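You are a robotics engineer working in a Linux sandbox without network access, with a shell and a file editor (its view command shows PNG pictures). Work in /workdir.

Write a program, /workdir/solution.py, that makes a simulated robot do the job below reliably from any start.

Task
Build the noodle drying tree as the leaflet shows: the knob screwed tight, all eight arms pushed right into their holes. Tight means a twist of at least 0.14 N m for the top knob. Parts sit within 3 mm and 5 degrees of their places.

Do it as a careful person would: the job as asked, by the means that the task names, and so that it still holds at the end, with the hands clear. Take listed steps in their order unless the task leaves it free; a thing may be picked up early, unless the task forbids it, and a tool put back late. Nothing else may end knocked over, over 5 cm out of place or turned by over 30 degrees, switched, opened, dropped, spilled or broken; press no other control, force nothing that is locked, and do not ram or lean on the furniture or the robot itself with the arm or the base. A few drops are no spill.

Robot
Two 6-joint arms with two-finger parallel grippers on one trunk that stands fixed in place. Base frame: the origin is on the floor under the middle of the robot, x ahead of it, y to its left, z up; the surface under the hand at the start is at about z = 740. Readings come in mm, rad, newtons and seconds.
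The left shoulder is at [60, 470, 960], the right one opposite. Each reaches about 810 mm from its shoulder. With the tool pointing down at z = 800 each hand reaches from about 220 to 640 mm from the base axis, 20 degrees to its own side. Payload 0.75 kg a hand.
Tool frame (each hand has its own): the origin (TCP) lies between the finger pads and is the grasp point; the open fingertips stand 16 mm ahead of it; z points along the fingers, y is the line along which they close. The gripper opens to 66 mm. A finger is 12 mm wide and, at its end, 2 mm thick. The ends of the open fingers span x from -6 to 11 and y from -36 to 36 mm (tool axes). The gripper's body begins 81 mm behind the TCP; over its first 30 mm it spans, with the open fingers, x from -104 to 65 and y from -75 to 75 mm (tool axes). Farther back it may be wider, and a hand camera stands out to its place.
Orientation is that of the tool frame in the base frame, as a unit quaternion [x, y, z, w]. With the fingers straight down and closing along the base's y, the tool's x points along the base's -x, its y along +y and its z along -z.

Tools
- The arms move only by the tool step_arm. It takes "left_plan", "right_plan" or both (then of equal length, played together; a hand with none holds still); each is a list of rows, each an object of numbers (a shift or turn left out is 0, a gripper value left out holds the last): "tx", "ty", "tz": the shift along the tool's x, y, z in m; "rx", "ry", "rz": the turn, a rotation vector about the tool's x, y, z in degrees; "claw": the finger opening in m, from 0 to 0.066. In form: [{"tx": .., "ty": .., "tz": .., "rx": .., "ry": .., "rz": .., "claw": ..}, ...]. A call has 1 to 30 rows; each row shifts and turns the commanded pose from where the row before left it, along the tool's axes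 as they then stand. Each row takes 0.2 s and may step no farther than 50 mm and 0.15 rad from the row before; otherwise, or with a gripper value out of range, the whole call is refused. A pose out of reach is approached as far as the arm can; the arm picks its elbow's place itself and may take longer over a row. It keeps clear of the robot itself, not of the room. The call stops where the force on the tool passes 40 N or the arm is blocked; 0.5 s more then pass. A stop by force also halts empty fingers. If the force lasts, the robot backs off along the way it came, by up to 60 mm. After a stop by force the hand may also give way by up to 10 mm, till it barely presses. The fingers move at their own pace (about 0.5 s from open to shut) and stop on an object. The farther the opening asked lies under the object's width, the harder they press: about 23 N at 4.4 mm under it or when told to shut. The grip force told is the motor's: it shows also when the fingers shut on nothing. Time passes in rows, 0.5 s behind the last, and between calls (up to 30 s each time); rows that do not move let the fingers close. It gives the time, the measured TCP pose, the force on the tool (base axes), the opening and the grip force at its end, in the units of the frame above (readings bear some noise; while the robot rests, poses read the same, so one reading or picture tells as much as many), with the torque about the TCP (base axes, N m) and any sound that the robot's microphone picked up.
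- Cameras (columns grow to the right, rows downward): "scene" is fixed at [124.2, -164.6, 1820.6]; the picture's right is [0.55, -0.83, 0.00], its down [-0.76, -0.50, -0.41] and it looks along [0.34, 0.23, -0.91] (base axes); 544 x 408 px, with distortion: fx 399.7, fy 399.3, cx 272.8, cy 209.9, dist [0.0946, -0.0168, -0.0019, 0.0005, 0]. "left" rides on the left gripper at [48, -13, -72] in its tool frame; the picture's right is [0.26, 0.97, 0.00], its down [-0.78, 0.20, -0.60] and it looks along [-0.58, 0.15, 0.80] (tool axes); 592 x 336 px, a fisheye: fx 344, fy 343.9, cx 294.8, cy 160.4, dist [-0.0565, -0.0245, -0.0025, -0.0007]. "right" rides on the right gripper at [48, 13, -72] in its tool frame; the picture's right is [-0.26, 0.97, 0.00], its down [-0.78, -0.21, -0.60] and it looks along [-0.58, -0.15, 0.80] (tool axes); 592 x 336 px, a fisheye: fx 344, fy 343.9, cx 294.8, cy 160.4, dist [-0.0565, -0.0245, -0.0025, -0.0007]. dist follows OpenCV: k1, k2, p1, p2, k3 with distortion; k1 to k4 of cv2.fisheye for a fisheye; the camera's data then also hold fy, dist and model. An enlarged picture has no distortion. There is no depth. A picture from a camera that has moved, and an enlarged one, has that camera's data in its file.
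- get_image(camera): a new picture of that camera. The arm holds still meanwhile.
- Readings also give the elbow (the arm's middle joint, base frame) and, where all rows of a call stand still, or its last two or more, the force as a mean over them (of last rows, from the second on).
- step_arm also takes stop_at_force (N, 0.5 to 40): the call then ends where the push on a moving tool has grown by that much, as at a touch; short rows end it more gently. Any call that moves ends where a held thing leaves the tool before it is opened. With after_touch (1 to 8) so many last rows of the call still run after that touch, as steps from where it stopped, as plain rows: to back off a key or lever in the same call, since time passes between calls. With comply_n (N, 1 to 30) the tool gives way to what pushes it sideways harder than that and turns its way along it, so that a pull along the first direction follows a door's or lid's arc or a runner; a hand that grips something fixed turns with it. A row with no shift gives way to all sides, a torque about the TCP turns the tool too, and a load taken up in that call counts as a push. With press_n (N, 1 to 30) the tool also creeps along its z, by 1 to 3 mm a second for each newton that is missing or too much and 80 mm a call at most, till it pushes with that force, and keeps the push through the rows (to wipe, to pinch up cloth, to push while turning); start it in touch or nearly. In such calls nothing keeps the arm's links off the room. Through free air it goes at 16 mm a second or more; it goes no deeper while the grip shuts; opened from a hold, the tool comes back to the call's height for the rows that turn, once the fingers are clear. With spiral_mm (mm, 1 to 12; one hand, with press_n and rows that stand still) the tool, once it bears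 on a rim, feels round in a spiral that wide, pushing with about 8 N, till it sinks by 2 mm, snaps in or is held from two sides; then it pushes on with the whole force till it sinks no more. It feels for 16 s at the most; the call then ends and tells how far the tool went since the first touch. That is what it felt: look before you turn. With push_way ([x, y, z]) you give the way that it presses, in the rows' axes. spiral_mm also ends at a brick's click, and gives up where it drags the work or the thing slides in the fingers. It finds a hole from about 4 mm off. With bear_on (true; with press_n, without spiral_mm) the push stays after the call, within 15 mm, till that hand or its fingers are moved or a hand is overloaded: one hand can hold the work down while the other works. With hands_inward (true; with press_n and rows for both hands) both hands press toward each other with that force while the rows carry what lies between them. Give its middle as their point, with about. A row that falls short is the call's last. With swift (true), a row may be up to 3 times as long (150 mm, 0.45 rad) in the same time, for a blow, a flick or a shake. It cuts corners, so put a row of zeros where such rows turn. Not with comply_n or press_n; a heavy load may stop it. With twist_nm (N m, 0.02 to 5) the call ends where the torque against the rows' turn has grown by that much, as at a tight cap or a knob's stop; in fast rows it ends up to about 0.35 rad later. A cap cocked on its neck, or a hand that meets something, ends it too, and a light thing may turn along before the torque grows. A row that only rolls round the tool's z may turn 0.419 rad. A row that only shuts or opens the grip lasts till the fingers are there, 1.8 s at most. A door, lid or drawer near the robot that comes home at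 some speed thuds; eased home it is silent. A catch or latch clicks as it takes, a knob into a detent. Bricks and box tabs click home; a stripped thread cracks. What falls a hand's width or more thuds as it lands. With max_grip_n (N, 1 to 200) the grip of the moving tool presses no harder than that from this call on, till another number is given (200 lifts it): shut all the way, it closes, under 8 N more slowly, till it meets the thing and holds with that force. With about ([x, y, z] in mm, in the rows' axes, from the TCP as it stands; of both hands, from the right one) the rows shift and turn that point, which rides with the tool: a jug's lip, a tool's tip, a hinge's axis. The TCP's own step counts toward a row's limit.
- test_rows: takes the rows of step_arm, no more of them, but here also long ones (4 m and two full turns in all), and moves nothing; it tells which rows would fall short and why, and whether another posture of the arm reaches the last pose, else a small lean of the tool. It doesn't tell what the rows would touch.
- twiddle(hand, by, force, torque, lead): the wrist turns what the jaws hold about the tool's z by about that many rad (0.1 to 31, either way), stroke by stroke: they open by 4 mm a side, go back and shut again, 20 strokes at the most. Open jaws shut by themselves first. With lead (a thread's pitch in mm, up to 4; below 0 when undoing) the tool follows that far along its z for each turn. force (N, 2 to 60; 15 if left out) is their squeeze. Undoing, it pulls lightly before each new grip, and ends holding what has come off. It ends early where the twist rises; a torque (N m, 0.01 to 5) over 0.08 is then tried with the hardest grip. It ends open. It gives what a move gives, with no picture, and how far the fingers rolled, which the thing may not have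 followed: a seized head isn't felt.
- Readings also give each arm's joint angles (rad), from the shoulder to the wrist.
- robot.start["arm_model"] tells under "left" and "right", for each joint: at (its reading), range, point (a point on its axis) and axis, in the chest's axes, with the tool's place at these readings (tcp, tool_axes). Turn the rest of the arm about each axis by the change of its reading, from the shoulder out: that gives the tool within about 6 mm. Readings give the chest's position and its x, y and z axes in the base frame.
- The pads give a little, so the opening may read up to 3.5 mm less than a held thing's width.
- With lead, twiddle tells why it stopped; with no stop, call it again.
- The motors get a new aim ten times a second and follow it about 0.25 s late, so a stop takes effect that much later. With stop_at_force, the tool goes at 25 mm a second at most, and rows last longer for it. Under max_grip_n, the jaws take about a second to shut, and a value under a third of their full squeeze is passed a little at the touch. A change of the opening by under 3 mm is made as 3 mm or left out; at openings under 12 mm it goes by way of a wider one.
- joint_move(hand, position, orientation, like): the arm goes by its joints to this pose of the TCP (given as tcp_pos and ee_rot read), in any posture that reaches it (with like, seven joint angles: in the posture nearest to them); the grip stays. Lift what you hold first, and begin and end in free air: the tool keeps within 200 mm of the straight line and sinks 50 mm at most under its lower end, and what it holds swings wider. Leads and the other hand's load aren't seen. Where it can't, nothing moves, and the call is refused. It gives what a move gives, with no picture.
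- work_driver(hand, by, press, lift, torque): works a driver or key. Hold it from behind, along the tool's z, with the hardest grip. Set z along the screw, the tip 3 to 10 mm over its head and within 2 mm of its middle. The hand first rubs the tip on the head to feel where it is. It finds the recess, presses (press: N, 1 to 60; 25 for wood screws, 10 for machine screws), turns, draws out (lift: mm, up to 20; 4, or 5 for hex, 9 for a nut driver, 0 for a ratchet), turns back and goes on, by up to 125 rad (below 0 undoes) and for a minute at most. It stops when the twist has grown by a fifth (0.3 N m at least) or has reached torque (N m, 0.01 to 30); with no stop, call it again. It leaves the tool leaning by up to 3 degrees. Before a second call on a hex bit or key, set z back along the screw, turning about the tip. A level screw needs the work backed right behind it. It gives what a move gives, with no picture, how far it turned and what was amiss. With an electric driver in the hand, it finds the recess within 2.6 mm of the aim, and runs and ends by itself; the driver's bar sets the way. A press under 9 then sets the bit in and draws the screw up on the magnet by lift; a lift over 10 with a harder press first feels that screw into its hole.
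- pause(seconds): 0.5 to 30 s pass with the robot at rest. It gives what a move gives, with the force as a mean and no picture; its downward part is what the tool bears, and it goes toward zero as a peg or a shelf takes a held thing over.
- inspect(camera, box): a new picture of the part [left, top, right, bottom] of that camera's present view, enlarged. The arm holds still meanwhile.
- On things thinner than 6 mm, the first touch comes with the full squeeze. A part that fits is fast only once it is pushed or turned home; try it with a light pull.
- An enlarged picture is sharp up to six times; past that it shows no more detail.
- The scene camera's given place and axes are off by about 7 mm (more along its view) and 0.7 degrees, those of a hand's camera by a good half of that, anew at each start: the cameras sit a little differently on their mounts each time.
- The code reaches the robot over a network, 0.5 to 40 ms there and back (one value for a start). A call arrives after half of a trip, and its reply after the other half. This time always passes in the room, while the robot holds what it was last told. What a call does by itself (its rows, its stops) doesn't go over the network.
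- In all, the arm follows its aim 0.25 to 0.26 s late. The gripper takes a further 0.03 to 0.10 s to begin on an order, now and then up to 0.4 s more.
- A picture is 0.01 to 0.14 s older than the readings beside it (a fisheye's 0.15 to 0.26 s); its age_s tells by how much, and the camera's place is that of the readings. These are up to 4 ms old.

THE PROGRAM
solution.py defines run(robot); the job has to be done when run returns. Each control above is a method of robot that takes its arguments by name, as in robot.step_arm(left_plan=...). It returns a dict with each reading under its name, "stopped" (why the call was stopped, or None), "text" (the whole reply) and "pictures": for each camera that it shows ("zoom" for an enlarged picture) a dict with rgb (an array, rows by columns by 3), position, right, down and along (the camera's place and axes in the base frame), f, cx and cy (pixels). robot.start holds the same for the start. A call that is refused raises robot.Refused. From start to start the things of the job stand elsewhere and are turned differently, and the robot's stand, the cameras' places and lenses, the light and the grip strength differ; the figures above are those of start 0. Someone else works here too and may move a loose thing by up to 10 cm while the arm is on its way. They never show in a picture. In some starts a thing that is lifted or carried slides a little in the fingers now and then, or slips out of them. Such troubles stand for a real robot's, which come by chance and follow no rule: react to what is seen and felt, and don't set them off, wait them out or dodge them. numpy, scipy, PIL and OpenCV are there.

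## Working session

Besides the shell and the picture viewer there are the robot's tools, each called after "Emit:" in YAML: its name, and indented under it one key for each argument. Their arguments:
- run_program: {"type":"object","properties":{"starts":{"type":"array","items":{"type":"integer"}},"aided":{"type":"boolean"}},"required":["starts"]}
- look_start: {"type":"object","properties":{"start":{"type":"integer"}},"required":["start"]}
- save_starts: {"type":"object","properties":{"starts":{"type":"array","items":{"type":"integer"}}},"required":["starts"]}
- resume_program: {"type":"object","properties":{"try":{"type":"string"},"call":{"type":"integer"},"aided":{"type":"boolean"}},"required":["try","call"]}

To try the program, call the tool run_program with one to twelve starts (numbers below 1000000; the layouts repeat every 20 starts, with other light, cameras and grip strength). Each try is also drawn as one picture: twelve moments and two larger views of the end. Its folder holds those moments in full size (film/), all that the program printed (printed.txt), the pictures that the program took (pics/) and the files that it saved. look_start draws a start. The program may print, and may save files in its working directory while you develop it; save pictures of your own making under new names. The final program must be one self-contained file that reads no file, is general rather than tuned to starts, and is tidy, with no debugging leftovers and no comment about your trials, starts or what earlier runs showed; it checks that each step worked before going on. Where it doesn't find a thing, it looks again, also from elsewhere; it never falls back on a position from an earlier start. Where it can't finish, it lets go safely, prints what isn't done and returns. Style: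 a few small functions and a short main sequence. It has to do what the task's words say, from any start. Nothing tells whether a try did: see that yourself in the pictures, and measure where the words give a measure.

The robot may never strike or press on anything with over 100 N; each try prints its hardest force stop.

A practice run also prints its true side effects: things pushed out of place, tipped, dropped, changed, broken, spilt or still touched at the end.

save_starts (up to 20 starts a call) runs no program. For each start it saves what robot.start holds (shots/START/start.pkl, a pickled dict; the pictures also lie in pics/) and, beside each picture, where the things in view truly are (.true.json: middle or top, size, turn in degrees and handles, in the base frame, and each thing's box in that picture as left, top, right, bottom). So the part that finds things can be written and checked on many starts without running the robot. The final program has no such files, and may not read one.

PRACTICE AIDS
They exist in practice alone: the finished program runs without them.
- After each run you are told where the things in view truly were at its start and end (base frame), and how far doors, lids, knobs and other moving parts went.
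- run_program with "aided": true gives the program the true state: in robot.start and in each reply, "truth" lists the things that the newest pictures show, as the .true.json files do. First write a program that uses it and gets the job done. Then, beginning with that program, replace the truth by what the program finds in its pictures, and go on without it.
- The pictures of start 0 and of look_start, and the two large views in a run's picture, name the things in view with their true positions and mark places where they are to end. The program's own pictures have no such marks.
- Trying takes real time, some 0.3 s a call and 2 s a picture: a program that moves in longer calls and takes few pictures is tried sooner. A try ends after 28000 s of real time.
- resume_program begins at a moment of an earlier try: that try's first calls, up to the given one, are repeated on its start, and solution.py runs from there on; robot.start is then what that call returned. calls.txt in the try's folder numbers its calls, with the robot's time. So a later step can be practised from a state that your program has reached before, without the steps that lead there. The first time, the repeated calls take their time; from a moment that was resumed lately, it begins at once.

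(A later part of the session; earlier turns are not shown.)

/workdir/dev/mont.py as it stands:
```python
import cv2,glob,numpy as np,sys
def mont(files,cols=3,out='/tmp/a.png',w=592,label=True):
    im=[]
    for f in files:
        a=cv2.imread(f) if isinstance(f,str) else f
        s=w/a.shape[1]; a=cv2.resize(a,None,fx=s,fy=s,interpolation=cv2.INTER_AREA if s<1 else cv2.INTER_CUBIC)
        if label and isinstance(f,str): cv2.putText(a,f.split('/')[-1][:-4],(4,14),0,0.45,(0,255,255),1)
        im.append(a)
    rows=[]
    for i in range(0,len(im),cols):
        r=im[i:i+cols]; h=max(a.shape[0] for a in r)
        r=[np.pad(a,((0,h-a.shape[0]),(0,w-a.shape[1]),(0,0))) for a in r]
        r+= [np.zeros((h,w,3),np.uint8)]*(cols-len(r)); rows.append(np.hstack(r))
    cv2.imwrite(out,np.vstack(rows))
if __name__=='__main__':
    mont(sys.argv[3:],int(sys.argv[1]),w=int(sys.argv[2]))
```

```bash
cd /workdir; awk '$1>=528 && $1<=592' runs/096_start51/moves.txt | cut -c1-220; grep -n "" runs/096_start51/log.txt | sed -n '/take knob/,/sweep/p' | cut -c1-200; ls runs/096_start51/dbg | tail -12
```

```text
529 l set_gap 46 -> 46.0 moved [ 0.7 -0.9  1.1] F [ 1.4 -0.4 -1.8]
531 l take>come_up>travel len 139.0 miss [-0.2 -1.3  2.9] 0.5 dq [ 0.08 -0.45  0.11  0.16 -0.12  0.04] F [-3.2  2.9 -2.5] gap 46.0
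534 l take>close_on>glide len 32.0 miss [ 1.7 -1.6  2.3] 0.5 dq [ 0.01 -0.19 -0.23 -0.03 -0.07 -0.16] F [ 1.1 -2.3  5.2] gap 46.0
535 l take>close_on>settle len 3.2 miss [-0.5  0.2  0.9] 0.2 dq [ 0.01 -0.12  0.    0.04  0.23 -0.19] F [-8.7  6.8  2.2] gap 46.0
536 l take>close_on>glide len 23.9 miss [ 1.  -1.6  1.1] 0.4 dq [-0.   -0.02 -0.24  0.21 -0.   -0.48] F [ 1.1 -0.8  5.5] gap 46.0
537 l take>close_on>settle len 4.4 miss [ 1.1 -1.2  1. ] 0.2 dq [ 0.02 -0.   -0.28  0.02  0.11  0.02] F [ 5.8 -4.9 -1.4] gap 46.0
538 l take>close_on>settle len 1.9 miss [ 0.6 -0.8  0.8] 0.2 dq [ 0.   -0.03 -0.15  0.06  0.04 -0.  ] F [ 6.5 -3.9 -0.4] gap 46.0
539 l take>close_on>settle len 1.0 miss [ 0.5 -0.8  0.1] 0.3 dq [ 0.   -0.02  0.02  0.09 -0.28 -0.02] F [ 4.  -3.  -2.4] gap 46.0
540 l set_gap 0 -> 28.9 moved [-0.9  1.   0. ] F [ 3.3 -3.  -0.2]
541 l fetch>pick>glide len 50.0 miss [ 1.2 -1.8 -0.5] 0.3 dq [ 0.1   0.34 -0.49 -0.11  0.1   0.5 ] F [ 0.8  0.6 -8.8] gap 28.9
543 l seat_part>carry>travel len 242.5 miss [-1.3 -1.2  0.4] 0.3 dq [ 0.16 -0.2   0.26  0.08 -0.35  0.21] F [-10.8  17.6  -7.3] gap 28.9
544 l seat_part>carry>glide len 4.8 miss [-0.6 -0.9 -5.1] 0.2 dq [ 0.14  0.17  0.69 -0.08 -0.68  0.02] F [ 4.4 -7.2  6. ] gap 27.9
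548 r sight>watch>travel len 487.4 miss [ 0.5 -2.   0.8] 0.4 dq [ 0.12 -0.27  0.11  0.36 -0.02  0.05] F [-9.6 -4.5 -5.8] gap 65.9
553 r sight>watch>travel len 213.8 miss [ 0.7 -0.7  2.9] 0.4 dq [ 0.14 -0.37 -0.02 -0.11  0.01  0.15] F [-1.3 -4.2 -1.7] gap 65.9
558 l enter>close_in>settle len 4.7 miss [0.3 0.  1.4] 0.2 dq [-0.01 -0.08 -0.13 -0.03  0.05  0.07] F [-6.4 10.  -7. ] gap 27.7
559 l seat_part>enter>glide len 1.4 miss [ 0.3 -0.6  0.6] 0.1 dq [-0.02  0.19 -0.45  0.08  0.22 -0.  ] F [-7.  10.8 -3.5] gap 27.7
560 l enter>close_in>settle len 3.1 miss [ 0.6 -1.4  1.8] 0.4 dq [-0.03  0.09 -0.5   0.13  0.01 -0.01] F [ 6.9 -9.3  5.9] gap 27.7
561 l enter>close_in>settle len 2.4 miss [-1.1  0.8 -3.2] 0.5 dq [ 0.02 -0.01  0.64  0.08 -0.19  0.01] F [  8.9 -11.2   4.4] gap 27.7
562 l enter>close_in>settle len 3.5 miss [-0.8  0.3  1.3] 0.2 dq [-0.01  0.   -0.25  0.19  0.39  0.02] F [-4.8  4.9 -4.3] gap 27.7
563 l enter>close_in>settle len 8.2 miss [ 1.  -1.7  4.1] 0.8 dq [-0.02 -0.09 -0.62  0.07 -0.06 -0.04] F [  8.4 -13.8  10.5] gap 27.7
566 r seat_part>park>travel len 577.3 miss [ 0.9  0.7 -0.5] 0.2 dq [-0.25  0.17 -0.06 -0.    0.06 -0.19] F [ 1.   1.  -1.3] gap 65.9
568 l roll -2.60 -> -2.60 None moved [ 0.2 -0.4  0. ] F [ 11.2 -17.   11.4] M [ 0.31  0.16 -0.01]
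569 l set_gap 46 -> 45.8 moved [-0.3  0.3 -0.6] F [  7.6 -11.5   4.9]
570 l roll 2.60 -> 2.58 None moved [-0.5 -0.3  0.7] F [-7.5 10.9 -6.6] M [-0.18 -0.25  0.01]
573 l screw_down>regrip>settle len 8.8 miss [-0.2 -0.  -0.3] 0.2 dq [-0.05  0.02  0.03  0.19  0.01 -0.01] F [-11.   18.6  -7.2] gap 45.8
575 l set_gap 0 -> 0.0 moved [ 0.  -0.3 -3.2] F [ 10.4 -13.5   5.1]
577 l set_gap 42 -> 41.4 moved [ 0.   0.  -0.3] F [ 1.9 -4.1 -1.2]
578 l recover>let_go>glide len 24.0 miss [-0.6 -0.2 -1.8] 0.2 dq [ 0.03 -0.31  0.9   0.1  -0.73  0.05] F [-12.4  18.7  -7.4] gap 41.4
581 l locate_base>watch>travel len 165.7 miss [ 1.4 -1.4  2.5] 0.5 dq [-0.07 -0.13 -0.34  0.05 -0.03 -0.17] F [ 0.4 -0.4  1.4] gap 41.4
582 l set_gap 66 -> 65.5 moved [ 0.4 -0.  -0.1] F [ 1.5 -1.2  3. ]
586 l see_on_post>watch>travel len 76.2 miss [ 0.4 -0.9 -3. ] 0.5 dq [-0.08  0.55 -0.07  0.31  0.03 -0.5 ] F [ 7.5 -9.5  3.2] gap 65.5
590 l locate_base>watch>travel len 76.0 miss [ 0.7 -0.6  1.4] 0.3 dq [ 0.07 -0.05 -0.24 -0.2   0.09  0.2 ] F [-6.9  8.9 -2.9] gap 65.5
65:[528 t955 c62] take knob left lean 0 h 10 open 46 at [367.88 183.63 763.07]
66:       fit take knob 0.67 d [-0.24 -0.19 -0.07] [-0.01 -0.02  0.01]
67:     gap 28.9 miss [ 0.45 -0.   -1.11] [-0.07 -0.56 -0.05]
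68:       fit sight base 0.46 d [-0.72 -0.9   0.13] [ 0.   0.  -0.7] | knob 0.41 d [-0.41  0.24 -0.38] [ 0. -0. -0.]
69:       fit regrip knob 0.36 d [ 0.77 -7.29 -0.47] [0.03 0.03 0.  ]
70:Trying again: the knob is no longer between the fingers.
71:     at counted>mount>seat_part>screw_down>regrip
72:       fit locate_base base 0.78 d [0.73 1.53 0.26] [-0.05 -0.38  0.8 ]
73:[584 t1059 c66] base [339.67  32.47 756.39] z[-0.  0.  1.] yaw 12.3  | TRUE base [339.0, 31.0, 756.0] y102.0 t0 [740.0, 772.0]
74:       fit see_on_post base 0.00 d [-0.47  0.23  0.  ] [-0.    0.   -0.03] | knob 0.16 d [-0.44  0.24  0.21] [-0.   -0.   -0.13]
75:       fit see_on_post base 0.00 d [-0.77 -0.16  0.  ] [ 0.    0.   -1.69] | knob 0.21 d [-1.03 -0.29 -6.31] [-0.   -0.   -2.44]
76:Trying again: the knob or the tree is not seen where it should be.
77:     at counted>mount>is_seated>see_on_post>measure>measure
78:       fit locate_base base 0.78 d [-0.31 -0.2   0.18] [-0.03 -0.34 -0.01]
79:[592 t1069 c67] base [339.35  32.27 756.18] z[-0.  0.  1.] yaw 12.3  | TRUE base [339.0, 31.0, 756.0] y102.0 t0 [740.0, 772.0]
80:[592 t1069 c67] sweep [339.67  32.47 740.  ]
0498_0_sight.jpg
0498_1_sight.jpg
0498_2_sight.jpg
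0515_0_see_on_post.jpg
0533_0_take.jpg
0557_0_sight.jpg
0557_1_sight.jpg
0557_2_sight.jpg
0572_0_regrip.jpg
0584_0_locate_base.jpg
0588_0_see_on_post.jpg
0592_0_locate_base.jpg
```

```bash
cd /workdir/runs/096_start51/dbg; python3 /workdir/dev/mont.py 3 520 0533_0_take.jpg 0557_0_sight.jpg 0557_1_sight.jpg 0557_2_sight.jpg 0572_0_regrip.jpg 0588_0_see_on_post.jpg; cd /workdir; for s in 40 42 45 46 47 48 49 50 52 53 54; do echo "== $s"; n=$(grep -m1 "take knob" runs/096_start$s/log.txt | sed 's/\[\([0-9]*\).*/\1/'); awk -v n=$n '$1>=n && $1<=n+110' runs/096_start$s/moves.txt | grep -B1 -m1 "park>travel" | head -1 | cut -c1-200; done
```

```text
== 40
589 l enter>close_in>settle len 6.1 miss [0.2 0.1 3.1] 0.2 dq [ 0.01 -0.01 -0.58 -0.08  0.47  0.03] F [ 11.2 -10.8   9.7] gap 28.6
== 42
566 l enter>close_in>settle len 8.4 miss [ 0.7 -1.3  2.8] 0.6 dq [ 0.01 -0.09 -0.16 -0.   -0.35  0.11] F [  7.3 -14.2   8.7] gap 27.6
== 45
582 l enter>close_in>settle len 6.5 miss [ 0.7 -0.4  2.8] 0.3 dq [-0.09 -0.03 -0.4   0.25  0.2  -0.04] F [  8.5 -13.2   6.3] gap 27.8
== 46
567 l enter>close_in>settle len 8.7 miss [ 0.5 -0.2  3.1] 0.2 dq [-0.03 -0.1  -0.43  0.01  0.29  0.01] F [ 11.3 -11.5  10.1] gap 27.7
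== 47
566 l enter>close_in>settle len 7.4 miss [ 1.1 -0.8  3.1] 0.3 dq [-0.06  0.04 -0.55  0.04  0.22 -0.14] F [  7.4 -12.1   7.3] gap 27.7
== 48
578 l enter>close_in>settle len 7.4 miss [ 1.1 -0.9  2.8] 0.6 dq [-0.01 -0.14 -0.05 -0.14 -0.43  0.18] F [  9.2 -16.9   9.6] gap 29.1
== 49
557 l enter>close_in>settle len 6.7 miss [ 0.7 -1.2  3.7] 0.6 dq [ 0.03 -0.06 -0.61 -0.07  0.07  0.11] F [ 12.8 -19.8  12.9] gap 27.7
== 50
565 l enter>close_in>settle len 8.5 miss [ 0.8 -0.7  3.2] 0.4 dq [-0.06 -0.09 -0.47  0.1   0.14  0.03] F [  7.8 -11.1   9.5] gap 27.7
== 52
562 l enter>close_in>settle len 8.6 miss [ 1.2 -0.9  3. ] 0.6 dq [ 0.04 -0.09 -0.4  -0.24 -0.08  0.09] F [ 13.5 -18.5  12.3] gap 27.8
== 53
553 l enter>close_in>settle len 7.8 miss [ 0.2 -0.1  3.4] 0.6 dq [ 0.   -0.45  0.13 -0.05 -0.27  0.01] F [ 13.3 -17.6  13.8] gap 28.3
== 54
555 l enter>close_in>settle len 8.7 miss [ 1.  -0.4  2.9] 0.5 dq [ 0.   -0.15 -0.29 -0.16 -0.06 -0.12] F [ 4.6 -4.   3. ] gap 27.8
```

View /tmp/a.png

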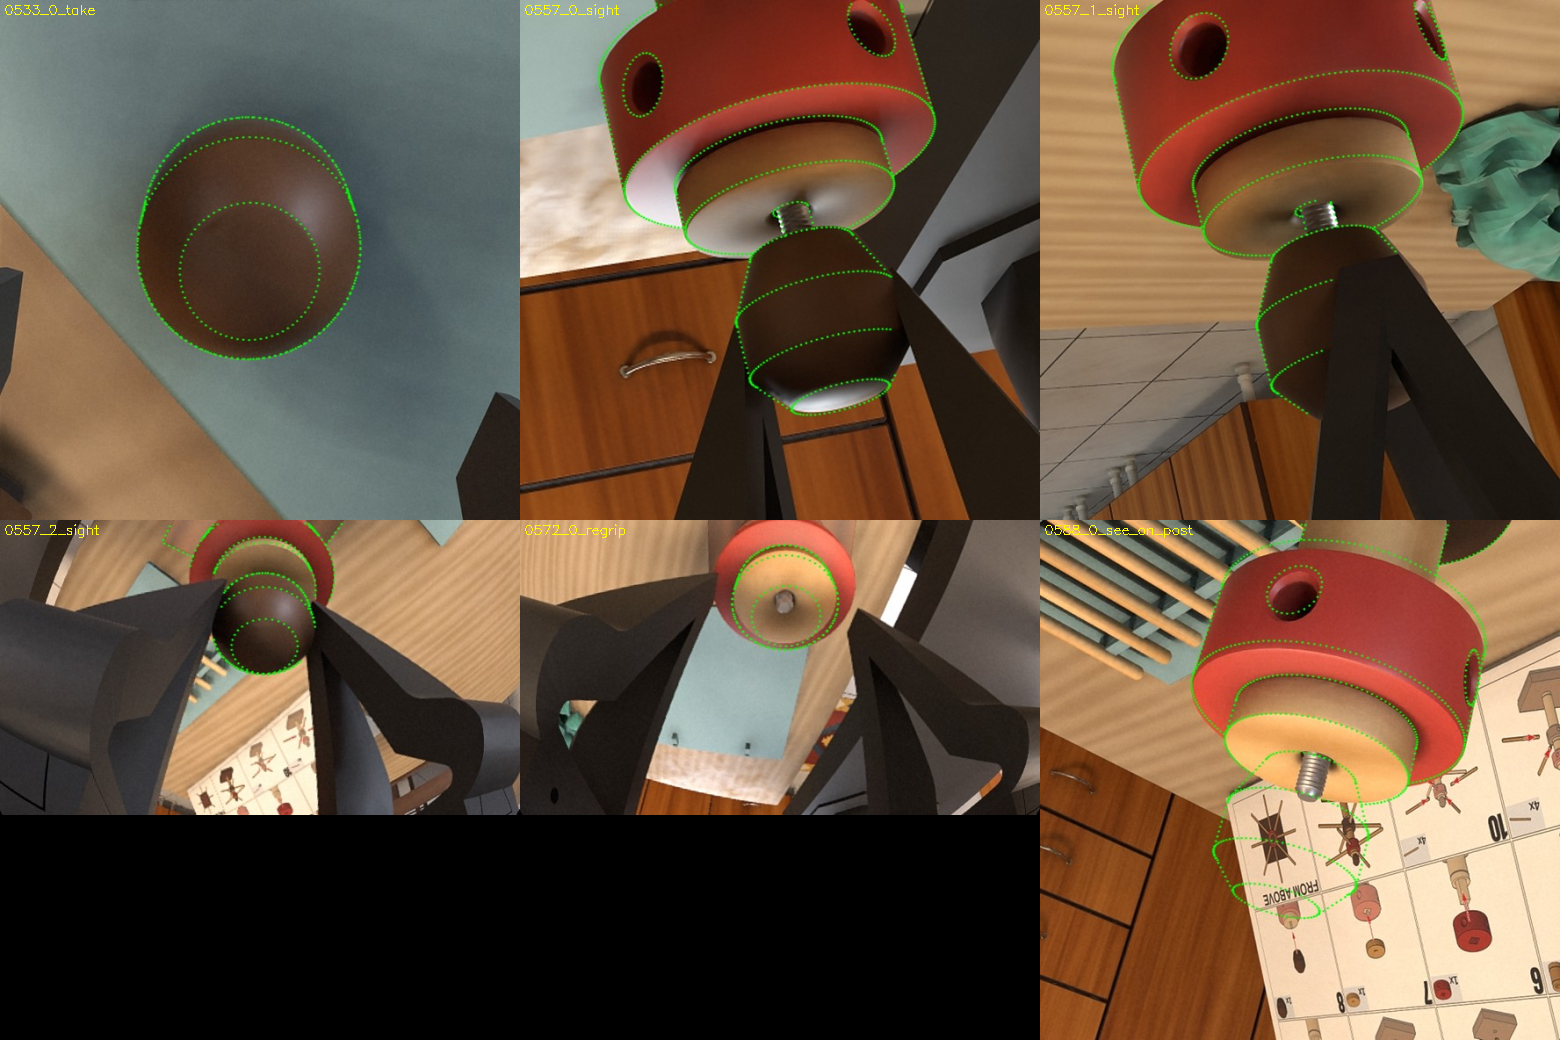

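```bash
cd /workdir; for s in 49 50 47 40 54; do echo "== $s"; sed -n '/CHECKPOINT 9 /,$p' runs/096_start$s/log.txt | grep -h "height \|seated dowel\|push home\|turn to\|pressed\|Trying" | grep -v "fit " | sed -e 's/off \[[^]]*\]//' -e 's/TRUE h [^ ]* dz [^ ]* hub \[.*ALL//' -e 's/hub \[[^]]*\]//' -e 's/ t[0-9]* c[0-9]*\]/]/' -e 's/before.*after/after/' | awk '/height/ {h=h" | "$3"/"$5$6$7; next} {if (h) print "   ", h; h=""; print}' | tr -s ' ' | cut -c1-200 | awk '/seated/ {k=$0; sub(/.*\] +d/,"d",k); if (k==last) next; last=k} {print}' | tail -32; done
```

```text
== 49
[996] seated dowel True [ 3.29 -0.09 1.18] d-74:-1.0 d16:0.3 d105:-0.3 YAW dark:0 red :0 top :-18
 | 15.7/[0.420.06]TRUE | 11.8/[0.22-0.03] | 5.5/[0.2-0.03] | -0.1/[0.34-0. | -0.2/[1.080.46]TRUE
[1066] seated dowel True [3.34 0.13 0.7 ] d-164:0.0 d-74:0.0 d16:0.0 d106:-1.0 YAW dark:1 red :1 top :-19
 | 17.3/[-0.30.25]TRUE | 17.1/[-0.870.85]TRUE | 16.4/[-1.40.98]TRUE | 13.5/[0.06-0.04] | 8.4/[0.050.14]TRUE | 3.6/[-0.140.41]TRUE | 0.3/[-0.370.89]TRUE
[1149] seated dowel True [3.87 0.64 1.74] d-164:0.0 d-74:0.0 d16:-0.7 d106:0.0 r-30:0.9 YAW dark:1 red :1 top :-18
 | 14.0/[-0.09-0.02]TRUE | 6.7/[0.040.01]TRUE | 1.0/[-0.05-0.55]TRUE | -0.7/[0.-0.86]
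[1243] seated dowel True [ 3.58 -1.52 0.59] d-164:0.0 d-74:0.0 d16:-0.7 d106:0.0 r-29:0.4 r59:0.5 YAW dark:0 red :0 top :-19
 pressed: after [ 1.68 -1.94 0.35] F [ 6.4 -9.5 10.9]
 | 14.1/[0.-0.07] | 6.8/[0.07-0.13] | 0.5/[0.15-0.05] | 0.2/[0.44-0.02]
[1325] seated dowel False [ 4.77 -0.22 5.37] d-165:-0.3 d-74:0.0 d16:-0.7 d105:-0.3 r-120:3.1 r-29:1.7 r60:3.6 YAW dark:0 red :0 top :-19
[1325] push home from 5.4
 pressed: after [ 2.09 -2.75 -0.43] F [ 6.1 -11.2 12.8]
 | 5.9/[0.260.07]TRUE | 2.0/[0.670.41]TRUE | 2.2/[1.160.65]TRUE | 2.1/[1.50.89]TRUE
[1378] seated dowel True [3.55 1.8 0.78] d-165:-0.3 d-74:0.0 d16:0.3 d105:-0.3 r-121:0.5 r-33:1.8 r56:2.9 YAW dark:0 red :-2 top :-19
 pressed: after [ 1.55 -1.85 -0.85] F [ 6.9 -10.4 12.1]
 | 14.7/[0.320.09]TRUE | 7.9/[0.380.07]TRUE | 1.8/[0.57-0.04] | -2.5/[0.59-0.05] | -2.4/[0.65-0.06]
 turn to stop
[1461] seated dowel True [ 3.8 -1.13 0.67] d-165:-0.3 d-75:-0.3 d16:-0.7 d106:0.0 r-116:0.3 r-28:1.6 r60:3.6 r152:-0.1 YAW dark:0 red :2 top :-19
[1490] push home from 4.7
 pressed: after [2.77 0.46 2.24] F [ 6.3 11.7 12.7]
 | 4.8/[0.28-0.39] | 0.9/[0.48-0.46]
 turn to stop
[1536] seated dowel True [3.38 2.57 1.41] d-165:-0.3 d-75:-0.3 d16:-0.7 d105:-0.3 r-116:0.3 r-27:2.1 r64:0.3 r154:-1.0 YAW dark:0 red :3 top :-18
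[1548] push home from 3.6
 pressed: after [ 1.25 -1.87 0.78] F [ 6.3 -10.2 10.5]
 | 3.4/[0.3-0.18] | 0.4/[0.35-0.23]
 turn to stop
[1593] seated dowel True [3.02 0.9 1.42] d-165:-0.3 d-75:-0.3 d16:0.0 d105:-0.3 r-115:0.8 r-27:0.7 r63:0.7 r152:-0.6 YAW dark:0 red :3 top :-18
[1605] seated dowel True [3.75 0.62 0.3 ] d-165:-0.3 d-75:-0.3 d16:0.0 d105:-0.3 r-115:0.8 r-27:0.7 r63:0.7 r152:-0.6 YAW squa:1 dark:0 red :3 top :-18
[1613] seated dowel True [3.8 0. 0.89] d-165:-0.3 d-75:-0.3 d16:0.0 d105:-0.3 r-115:0.8 r-27:0.7 r63:0.7 r152:-0.6 YAW dark:0 red :3 top :-18
[1684] seated dowel True [3.7 0.21 0.11] d-165:-0.3 d-75:-0.3 d16:0.0 d105:-0.3 r-115:0.8 r-27:0.7 r63:0.7 r152:-0.6 YAW squa:1 dark:0 red :3 top :-18
[1692] seated dowel True [ 3.77 -0.03 0.89] d-165:-0.3 d-75:-0.3 d16:0.0 d105:-0.3 r-115:0.8 r-27:0.7 r63:0.7 r152:-0.6 YAW dark:0 red :3 top :-18
== 50
 | 15.6/[-0.02-0.22]TRUE | 14.3/[-0.56-0.58]TRUE | 6.7/[-0.13-0.4] | -0.1/[-0.34-0.3] | 0.0/[-0.74-1.41]TRUE
[759] seated dowel True [ 3.23 -0.16 0.28] d37:-0.6 YAW dark:-2 red :-2 top :18
 | 15.8/[-0.11-0.1] | 12.8/[-0.14-0.22]TRUE | 6.5/[-0.080.03]TRUE | 1.0/[-0.12-0.17]TRUE | 0.3/[-0.670.66]TRUE
[829] seated dowel True [ 2.65 0.47 -0.4 ] d-53:-0.6 d37:-0.6 YAW dark:-2 red :-1 top :19
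 | 13.5/[-0.03-0.28]TRUE | 8.1/[0.15-0.4 | 0.9/[-0.08-0.24]TRUE | -0.3/[0.7-1.09]
[923] seated dowel True [ 3.27 -0.62 0.11] d-53:-0.6 d38:-0.8 d128:0.0 YAW dark:-1 red :-1 top :19
 | 17.3/[0.620.6] | 11.8/[-0.030.05]TRUE | 3.8/[-0.30.36]TRUE | 0.2/[0.560.97]TRUE
[987] seated dowel True [2.89 0.24 0.38] d-144:-0.4 d-54:-0.4 d37:-0.6 d126:-0.4 YAW dark:-3 red :-2 top :18
 | 15.4/[-0.18-0.27]TRUE | 12.0/[-0.07-0.22]TRUE | 5.8/[-0.06-0.21]TRUE | -0.2/[-0.06-0.23]TRUE | -0.1/[-0.16-0.12]TRUE
[1057] seated dowel True [ 2.98 -0.51 0.22] d-143:0.2 d-54:-0.4 d37:-0.6 d127:0.2 r-7:0.6 YAW dark:-2 red :0 top :18
 | 16.7/[0.19-0.54] | 11.8/[0.2-0.1] | 3.6/[0.01-0.07] | -0.8/[-0.01-0.63]TRUE
[1150] seated dowel True [ 3.66 -0.03 0.3 ] d-143:0.2 d-54:-0.4 d37:-0.6 d126:-0.4 r-6:0.5 r83:-0.4 YAW dark:-3 red :-1 top :18
 pressed: after [ 2.28 -0.35 0.69] F [ 6.5 -8.9 9.2]
 | 16.3/[-0.07-0.03]TRUE | 12.8/[0.16-0.18] | 6.5/[0.27-0.22] | 1.6/[0.29-0.2 | 0.1/[0.47-0.13]
[1231] seated dowel False [ 4.47 -0.97 3.5 ] d-142:-0.8 d-53:-0.6 d39:-0.2 d127:0.2 r-96:2.5 r-6:1.5 r83:2.6 YAW dark:-2 red :-1 top :18
[1231] push home from 3.5
 pressed: after [ 2.07 -0.96 -0.75] F [ 4.6 -7.2 9.8]
 | 3.6/[0.34-0.03] | 0.4/[0.770.38]TRUE
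[1276] seated dowel True [ 3.22 -0.54 0.6 ] d-141:-0.2 d-52:0.0 d39:-0.2 d126:-1.2 r-96:0.4 r-6:1.4 r84:2.5 YAW dark:-1 red :0 top :18
 pressed: after [ 0.95 -1.83 -1.37] F [ 5.3 -9.2 10.5]
 | 14.2/[0.17-0.14] | 6.6/[0.29-0.15] | 0.6/[0.49-0.09] | -2.0/[0.62-0.12] | -2.1/[0.73-0.16]
 turn to stop
[1366] seated dowel True [ 3.85 -1.04 1.48] d-141:0.5 d-52:0.0 d39:-0.9 d128:0.0 r-94:-0.8 r-4:1.2 r85:2.3 r175:0.3 YAW dark:-1 red :1 top :19
[1396] push home from 3.4
 pressed: after [1.13 1.07 1.6 ] F [ 7.2 13.5 11. ]
 | 2.5/[0.47-0.15] | -0.5/[0.53-0.22]
 turn to stop
[1441] seated dowel True [3.07 1.02 0.82] d-141:-0.2 d-52:-0.8 d40:-0.3 d128:0.0 r-92:0.1 r-2:1.1 r87:0.1 r177:1.2 YAW dark:-1 red :2 top :19
[1457] seated dowel True [3.07 1.14 0.09] d-141:-0.2 d-52:-0.8 d40:-0.3 d128:0.0 r-92:0.1 r-2:1.1 r87:0.1 r177:1.2 YAW squa:0 dark:-1 red :2 top :19
[1465] seated dowel True [ 3.75 -1.6 0.12] d-141:-0.2 d-52:-0.8 d40:-0.3 d128:0.0 r-92:0.1 r-2:1.1 r87:0.1 r177:1.2 YAW dark:-1 red :2 top :19
[1527] seated dowel True [ 3.06 0.99 -0.04] d-141:-0.2 d-52:-0.8 d40:-0.3 d128:0.0 r-92:0.1 r-2:1.1 r87:0.1 r177:1.2 YAW squa:0 dark:-1 red :2 top :19
[1535] seated dowel True [ 3.64 -1.68 0.3 ] d-141:-0.2 d-52:-0.8 d40:-0.3 d128:0.0 r-92:0.1 r-2:1.1 r87:0.1 r177:1.2 YAW dark:-1 red :2 top :19
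== 47
 | 15.9/[-0.06-0.62]TRUE | 11.9/[0.23-0.18] | 4.6/[0.35-0.26] | -0.2/[-0.18-0.6]
[863] seated dowel True [ 3.49 -0.33 0.14] d-39:0.5 d50:-0.3 YAW squa:-1 dark:-3 red :-3 top :-25
 | 14.2/[0.03-0.08] | 7.8/[0.1-0.04] | 2.0/[0.510.34]TRUE | -0.1/[1.180.96]TRUE
[929] seated dowel True [ 3.75 0.35 -0.02] d-128:-0.8 d-39:-0.2 d51:-0.9 YAW dark:-2 red :-1 top :-24
 | 16.7/[0.33-0.75] | 15.6/[0.97-1.23] | 11.0/[0.42-0.96] | 6.0/[0.99-1.22] | 0.5/[1.02-1.37]
[999] seated dowel True [2.8 0.2 0.09] d-128:-0.8 d-38:-0.8 d52:0.0 d142:0.6 YAW squa:-1 dark:-2 red :-1 top :-24
 | 17.7/[-0.05-0.51]TRUE | 14.2/[0.03-0.43] | 7.5/[0.09-0.38] | 2.1/[-0.18-0.31]TRUE | -0.5/[-0.49-0.57]TRUE
[1069] seated dowel True [ 2.44 -1.24 0.99] d-127:-0.6 d-38:0.0 d52:-0.8 d142:-0.8 r8:0.9 YAW dark:-2 red :0 top :-24
 | 16.7/[0.630.35]TRUE | 16.9/[0.891.29]TRUE | 16.6/[0.711.93]TRUE | 14.6/[0.320.07]TRUE | 6.7/[0.340.06]TRUE | 5.6/[0.51.57]TRUE | 10.1/[0.45-0.2 | 5.6/[0.240.33]TRUE | 5.0/[0.682.08]TRUE
Trying again: the dowel did not go in.
 | 16.4/[0.270.56]TRUE | 16.3/[0.041.28]TRUE | 16.6/[-0.112.01]TRUE | 15.1/[0.250.13]TRUE | 12.6/[0.130.14]TRUE | 7.0/[-0.020.12]TRUE | 2.5/[0.0.87]TRUE | -0.2/[-0.211.2]
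[1212] seated dowel True [3.76 0.8 0.51] d-126:0.4 d-37:0.2 d53:-0.6 d143:-0.6 r-83:-0.4 r5:1.3 YAW dark:0 red :-3 top :-24
 pressed: after [1.3 1.54 1.14] F [ 6.9 10.5 11.5]
 | 17.3/[0.080.09]TRUE | 14.1/[0.20.18]TRUE | 7.1/[0.260.16]TRUE | 1.0/[0.460.14]TRUE | 0.8/[0.650.09]TRUE
[1322] seated dowel True [ 3.11 -1.54 1.37] d-127:0.2 d-37:-0.6 d54:-0.4 d142:0.0 r-81:0.0 r6:2.5 r96:0.5 YAW dark:-1 red :-1 top :-24
 pressed: after [ 0.87 -1.58 -0.51] F [ 8.1 -12.8 9.6]
 | 15.4/[0.290.17]TRUE | 12.4/[0.370.13]TRUE | 5.7/[0.560.02]TRUE | -0.5/[0.540.03]TRUE | -0.8/[0.810.2]
 turn to stop
[1415] seated dowel True [ 3.68 -0.05 0.24] d-127:-0.6 d-37:-0.6 d53:0.2 d141:-0.2 r-173:0.6 r-82:-0.1 r6:1.5 r96:0.5 YAW dark:-1 red :-1 top :-24
[1452] push home from 3.5
 pressed: after [ 2.23 -2.05 0.3 ] F [ 3.9 -6.5 7.6]
 | 2.9/[0.32-0.16] | -0.3/[0.15-0.23]
 turn to stop
[1499] seated dowel True [ 2.12 -1.47 1.1 ] d-127:0.2 d-37:0.2 d53:0.2 d142:-0.8 r-171:1.0 r-82:1.9 r8:-0.1 r98:0.7 YAW dark:-1 red :0 top :-24
[1507] seated dowel True [ 3.28 -0.6 0.2 ] d-127:0.2 d-37:0.2 d53:0.2 d142:-0.8 r-171:1.0 r-82:1.9 r8:-0.1 r98:0.7 YAW squa:-1 dark:-1 red :0 top :-24
[1515] seated dowel True [3.99 1.01 0.17] d-127:0.2 d-37:0.2 d53:0.2 d142:-0.8 r-171:1.0 r-82:1.9 r8:-0.1 r98:0.7 YAW dark:-1 red :0 top :-24
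[1527] seated dowel True [3.66 0.93 0.25] d-127:0.2 d-37:0.2 d53:0.2 d142:-0.8 r-171:1.0 r-82:1.9 r8:-0.1 r98:0.7 YAW squa:-1 dark:-1 red :0 top :-24
[1537] seated dowel True [3.18 0.01 0.8 ] d-127:0.2 d-37:0.2 d53:0.2 d142:-0.8 r-171:1.0 r-82:1.9 r8:-0.1 r98:0.7 YAW dark:-1 red :0 top :-24
[1581] seated dowel True [ 3.19 -0.49 0.05] d-127:0.2 d-37:0.2 d53:0.2 d142:-0.8 r-171:1.0 r-82:1.9 r8:-0.1 r98:0.7 YAW squa:-1 dark:-1 red :0 top :-24
[1589] seated dowel True [3.97 1.01 0.18] d-127:0.2 d-37:0.2 d53:0.2 d142:-0.8 r-171:1.0 r-82:1.9 r8:-0.1 r98:0.7 YAW dark:-1 red :0 top :-24
[1600] seated dowel True [3.69 0.74 0.29] d-127:0.2 d-37:0.2 d53:0.2 d142:-0.8 r-171:1.0 r-82:1.9 r8:-0.1 r98:0.7 YAW squa:-1 dark:-1 red :0 top :-24
[1610] seated dowel True [ 3.28 -0.01 0.87] d-127:0.2 d-37:0.2 d53:0.2 d142:-0.8 r-171:1.0 r-82:1.9 r8:-0.1 r98:0.7 YAW dark:-1 red :0 top :-24
== 40
 | 15.8/[0.06-0.29] | 16.1/[-1.2-0.39]TRUE | 14.5/[-1.52-0.72]TRUE | 14.8/[1.46-0.51] | 11.7/[-0.19-0.5] | 8.0/[-1.2-0.52]TRUE | 3.0/[-1.49-0.68]TRUE | 3.5/[1.54-0.53]
Trying again: the dowel did not go in.
 | 18.8/[-1.15-0.2] | 18.5/[-1.37-0.09]TRUE | 18.2/[-1.52-0.19]TRUE | 17.8/[-1.73-0.43]TRUE | 17.5/[-0.19-0.41]TRUE | 15.3/[-0.68-0.47]TRUE | 11.7/[-0.17-0.51]TRUE | 5.0/[-0.07-0.43]TRUE | -0.3/[-1.52
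[822] seated dowel True [ 2.67 0.4 -0.15] d-11:0.6 YAW squa:0 dark:0 red :0 top :-26
 | 16.1/[-0.03-0.75]TRUE | 11.9/[0.01-0.25] | 4.4/[0.68-0.5 | -0.0/[0.53-0.99]
[920] seated dowel True [ 3.68 -0.33 0.3 ] d-13:0.0 d77:-1.0 YAW dark:-2 red :-1 top :-27
 | 17.1/[0.3-0.03] | 14.0/[0.23-0.11] | 7.1/[0.14-0.14] | 0.0/[0.06-0.19] | 0.3/[0.891.1]
[990] seated dowel True [ 2.88 -0.83 -0.43] d-102:-0.2 d-12:-1.2 d78:-0.2 YAW squa:-1 dark:-1 red :-1 top :-27
 | 16.4/[0.21-0.06] | 14.6/[0.21-0.1 | 8.6/[0.37-0.27] | 2.1/[0.18-0.1 | 0.6/[0.53-0.13]
[1065] seated dowel True [3.42 0.01 0.12] d-101:-0.4 d-11:-0.4 d79:-0.4 d168:-0.2 YAW dark:-1 red :0 top :-27
 | 17.9/[0.02-0.07] | 14.3/[0.15-0.07] | 12.6/[-1.44-0.81]TRUE | 17.3/[0.040.08]TRUE | 14.6/[0.02-0.04] | 14.0/[-1.27-1.15]TRUE | 19.3/[0.17-0.1 | 14.7/[0.2-0.09] | 8.5/[-0.03-0.22]TRUE | 2.0/[0.11-0.
[1175] seated dowel True [ 2.82 -2.25 0.2 ] d-101:-0.4 d-11:-0.4 d78:-0.2 d169:-0.4 r31:-0.4 YAW dark:-1 red :-2 top :-27
 | 16.0/[-0.10.09]TRUE | 15.2/[-0.360.91]TRUE | 14.0/[-0.581.35]TRUE | 2.1/[-0.010.08]TRUE | 1.4/[-0.650.71]TRUE | 1.0/[-1.221.48]TRUE
[1247] seated dowel True [ 3.23 -0.7 1.02] d-101:-0.4 d-11:-0.4 d79:-0.4 d168:-0.2 r-56:0.9 r33:-1.0 YAW dark:-1 red :0 top :-27
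 pressed: after [ 2.52 0.72 -0.02] F [12.6 16.1 10.2]
 | 16.3/[0.63-0.22] | 11.7/[0.360.08]TRUE | 3.3/[0.5-0.19] | -0.9/[0.92-0.58]
[1352] seated dowel True [ 3.67 -0.46 0.09] d-101:-0.4 d-11:-0.4 d78:-0.2 d167:0.0 r-57:1.8 r32:0.2 r123:-0.5 YAW dark:-1 red :0 top :-27
 pressed: after [ 1.78 -1.72 0.23] F [ 6.5 -6.7 9.7]
 | 15.5/[0.31-0.14] | 11.0/[0.28-0.19] | 3.9/[0.4-0.29] | -0.5/[0.49-0.16]
 turn to stop
[1434] seated dowel True [ 2.94 -1.01 0.51] d-101:-0.6 d-10:0.4 d79:-0.4 d168:-1.2 r-145:-0.2 r-57:1.8 r33:-0.2 r125:-0.2 YAW dark:0 red :1 top :-27
[1482] seated dowel True [ 2.63 -0.69 -0.29] d-101:-0.6 d-10:0.4 d79:-0.4 d168:-1.2 r-145:-0.2 r-57:1.8 r33:-0.2 r125:-0.2 YAW squa:0 dark:0 red :1 top :-27
[1490] seated dowel True [ 3.54 -0.24 0.41] d-101:-0.6 d-10:0.4 d79:-0.4 d168:-1.2 r-145:-0.2 r-57:1.8 r33:-0.2 r125:-0.2 YAW dark:0 red :1 top :-27
[1498] seated dowel True [2.25 0.83 0.2 ] d-101:-0.6 d-10:0.4 d79:-0.4 d168:-1.2 r-145:-0.2 r-57:1.8 r33:-0.2 r125:-0.2 YAW squa:0 dark:0 red :1 top :-27
== 54
 | 18.3/[-0.860.21]TRUE | 12.0/[-0.04-0.15]TRUE | 5.3/[-0.12-0.37]TRUE | -0.1/[-0.66-0.26]TRUE
[715] seated dowel True [ 3.02 0.28 -0.23] d-17:-0.4 YAW squa:-1 dark:-3 red :-2 top :42
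 | 14.9/[-0.01-0.87]TRUE | 6.7/[0.11-0.36] | -0.1/[0.39-0.8 | -0.1/[0.71-1.59]
[809] seated dowel True [ 3.79 -1.27 0.48] d-16:0.3 d73:0.6 YAW dark:-2 red :-1 top :42
 | 15.0/[-0.11-0.25]TRUE | 12.2/[-0.53-0.07]TRUE | 6.1/[-0.220.21]TRUE | 0.2/[-0.170.6] | 0.2/[0.491.79]TRUE
[878] seated dowel True [ 3.87 -1.01 -0.09] d-106:-1.0 d-14:-0.5 d75:-0.3 YAW dark:-1 red :1 top :43
 | 17.9/[1.040.01]TRUE | 12.9/[0.360.11]TRUE | 4.9/[0.080.15]TRUE | -0.5/[0.620.06]TRUE
[945] seated dowel True [3.35 0.29 0.28] d-105:-0.3 d-14:-0.5 d75:-0.3 d165:-0.3 YAW dark:0 red :1 top :43
 | 16.3/[0.070.12]TRUE | 12.8/[0.110.12]TRUE | 4.4/[0.110.13]TRUE | -0.9/[-0.46-0.2]
[1037] seated dowel True [ 2.98 -0.91 0.15] d-105:-0.3 d-14:-0.5 d75:-0.3 d165:-0.3 r32:0.2 YAW dark:0 red :1 top :43
 | 16.7/[0.07-0.43] | 16.1/[-0.05-0.14]TRUE | 11.0/[0.21-0.39] | 6.6/[0.090.16]TRUE | -0.5/[0.09-0.34] | -0.4/[-0.080.37]TRUE
[1112] seated dowel True [3.47 1.1 0.42] d-105:-0.3 d-14:-0.5 d76:-0.5 d165:-0.3 r-58:0.2 r30:-0.0 YAW dark:0 red :0 top :43
 pressed: after [1.42 1.73 0.49] F [12.1 17.4 13.4]
 | 15.4/[-0.020.14]TRUE | 11.4/[0.0.24]TRUE | 5.2/[0.060.36]TRUE | 0.6/[0.480.06]TRUE
[1220] seated dowel True [ 3.31 -0.66 0.3 ] d-106:0.0 d-15:-0.3 d75:-0.3 d164:0.0 r-58:-0.7 r30:-0.0 r122:-0.7 YAW dark:-1 red :1 top :44
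 pressed: after [ 0.71 -1.1 0.44] F [ 3.9 -3.5 9.1]
 | 16.6/[0.60.29]TRUE | 13.2/[0.450.2] | 6.4/[0.590.18]TRUE | -0.7/[0.640.25]TRUE | -0.6/[1.270.71]TRUE
 turn to stop
[1303] seated dowel True [ 3.87 -2.44 1.54] d-105:-0.3 d-14:-0.5 d75:0.7 d164:0.0 r-148:1.5 r-58:0.2 r30:-0.0 r122:-0.7 YAW dark:0 red :0 top :43
[1378] seated dowel True [3.06 0.15 0.24] d-105:-0.3 d-14:-0.5 d75:0.7 d164:0.0 r-148:1.5 r-58:0.2 r30:-0.0 r122:-0.7 YAW squa:0 dark:0 red :0 top :43
```

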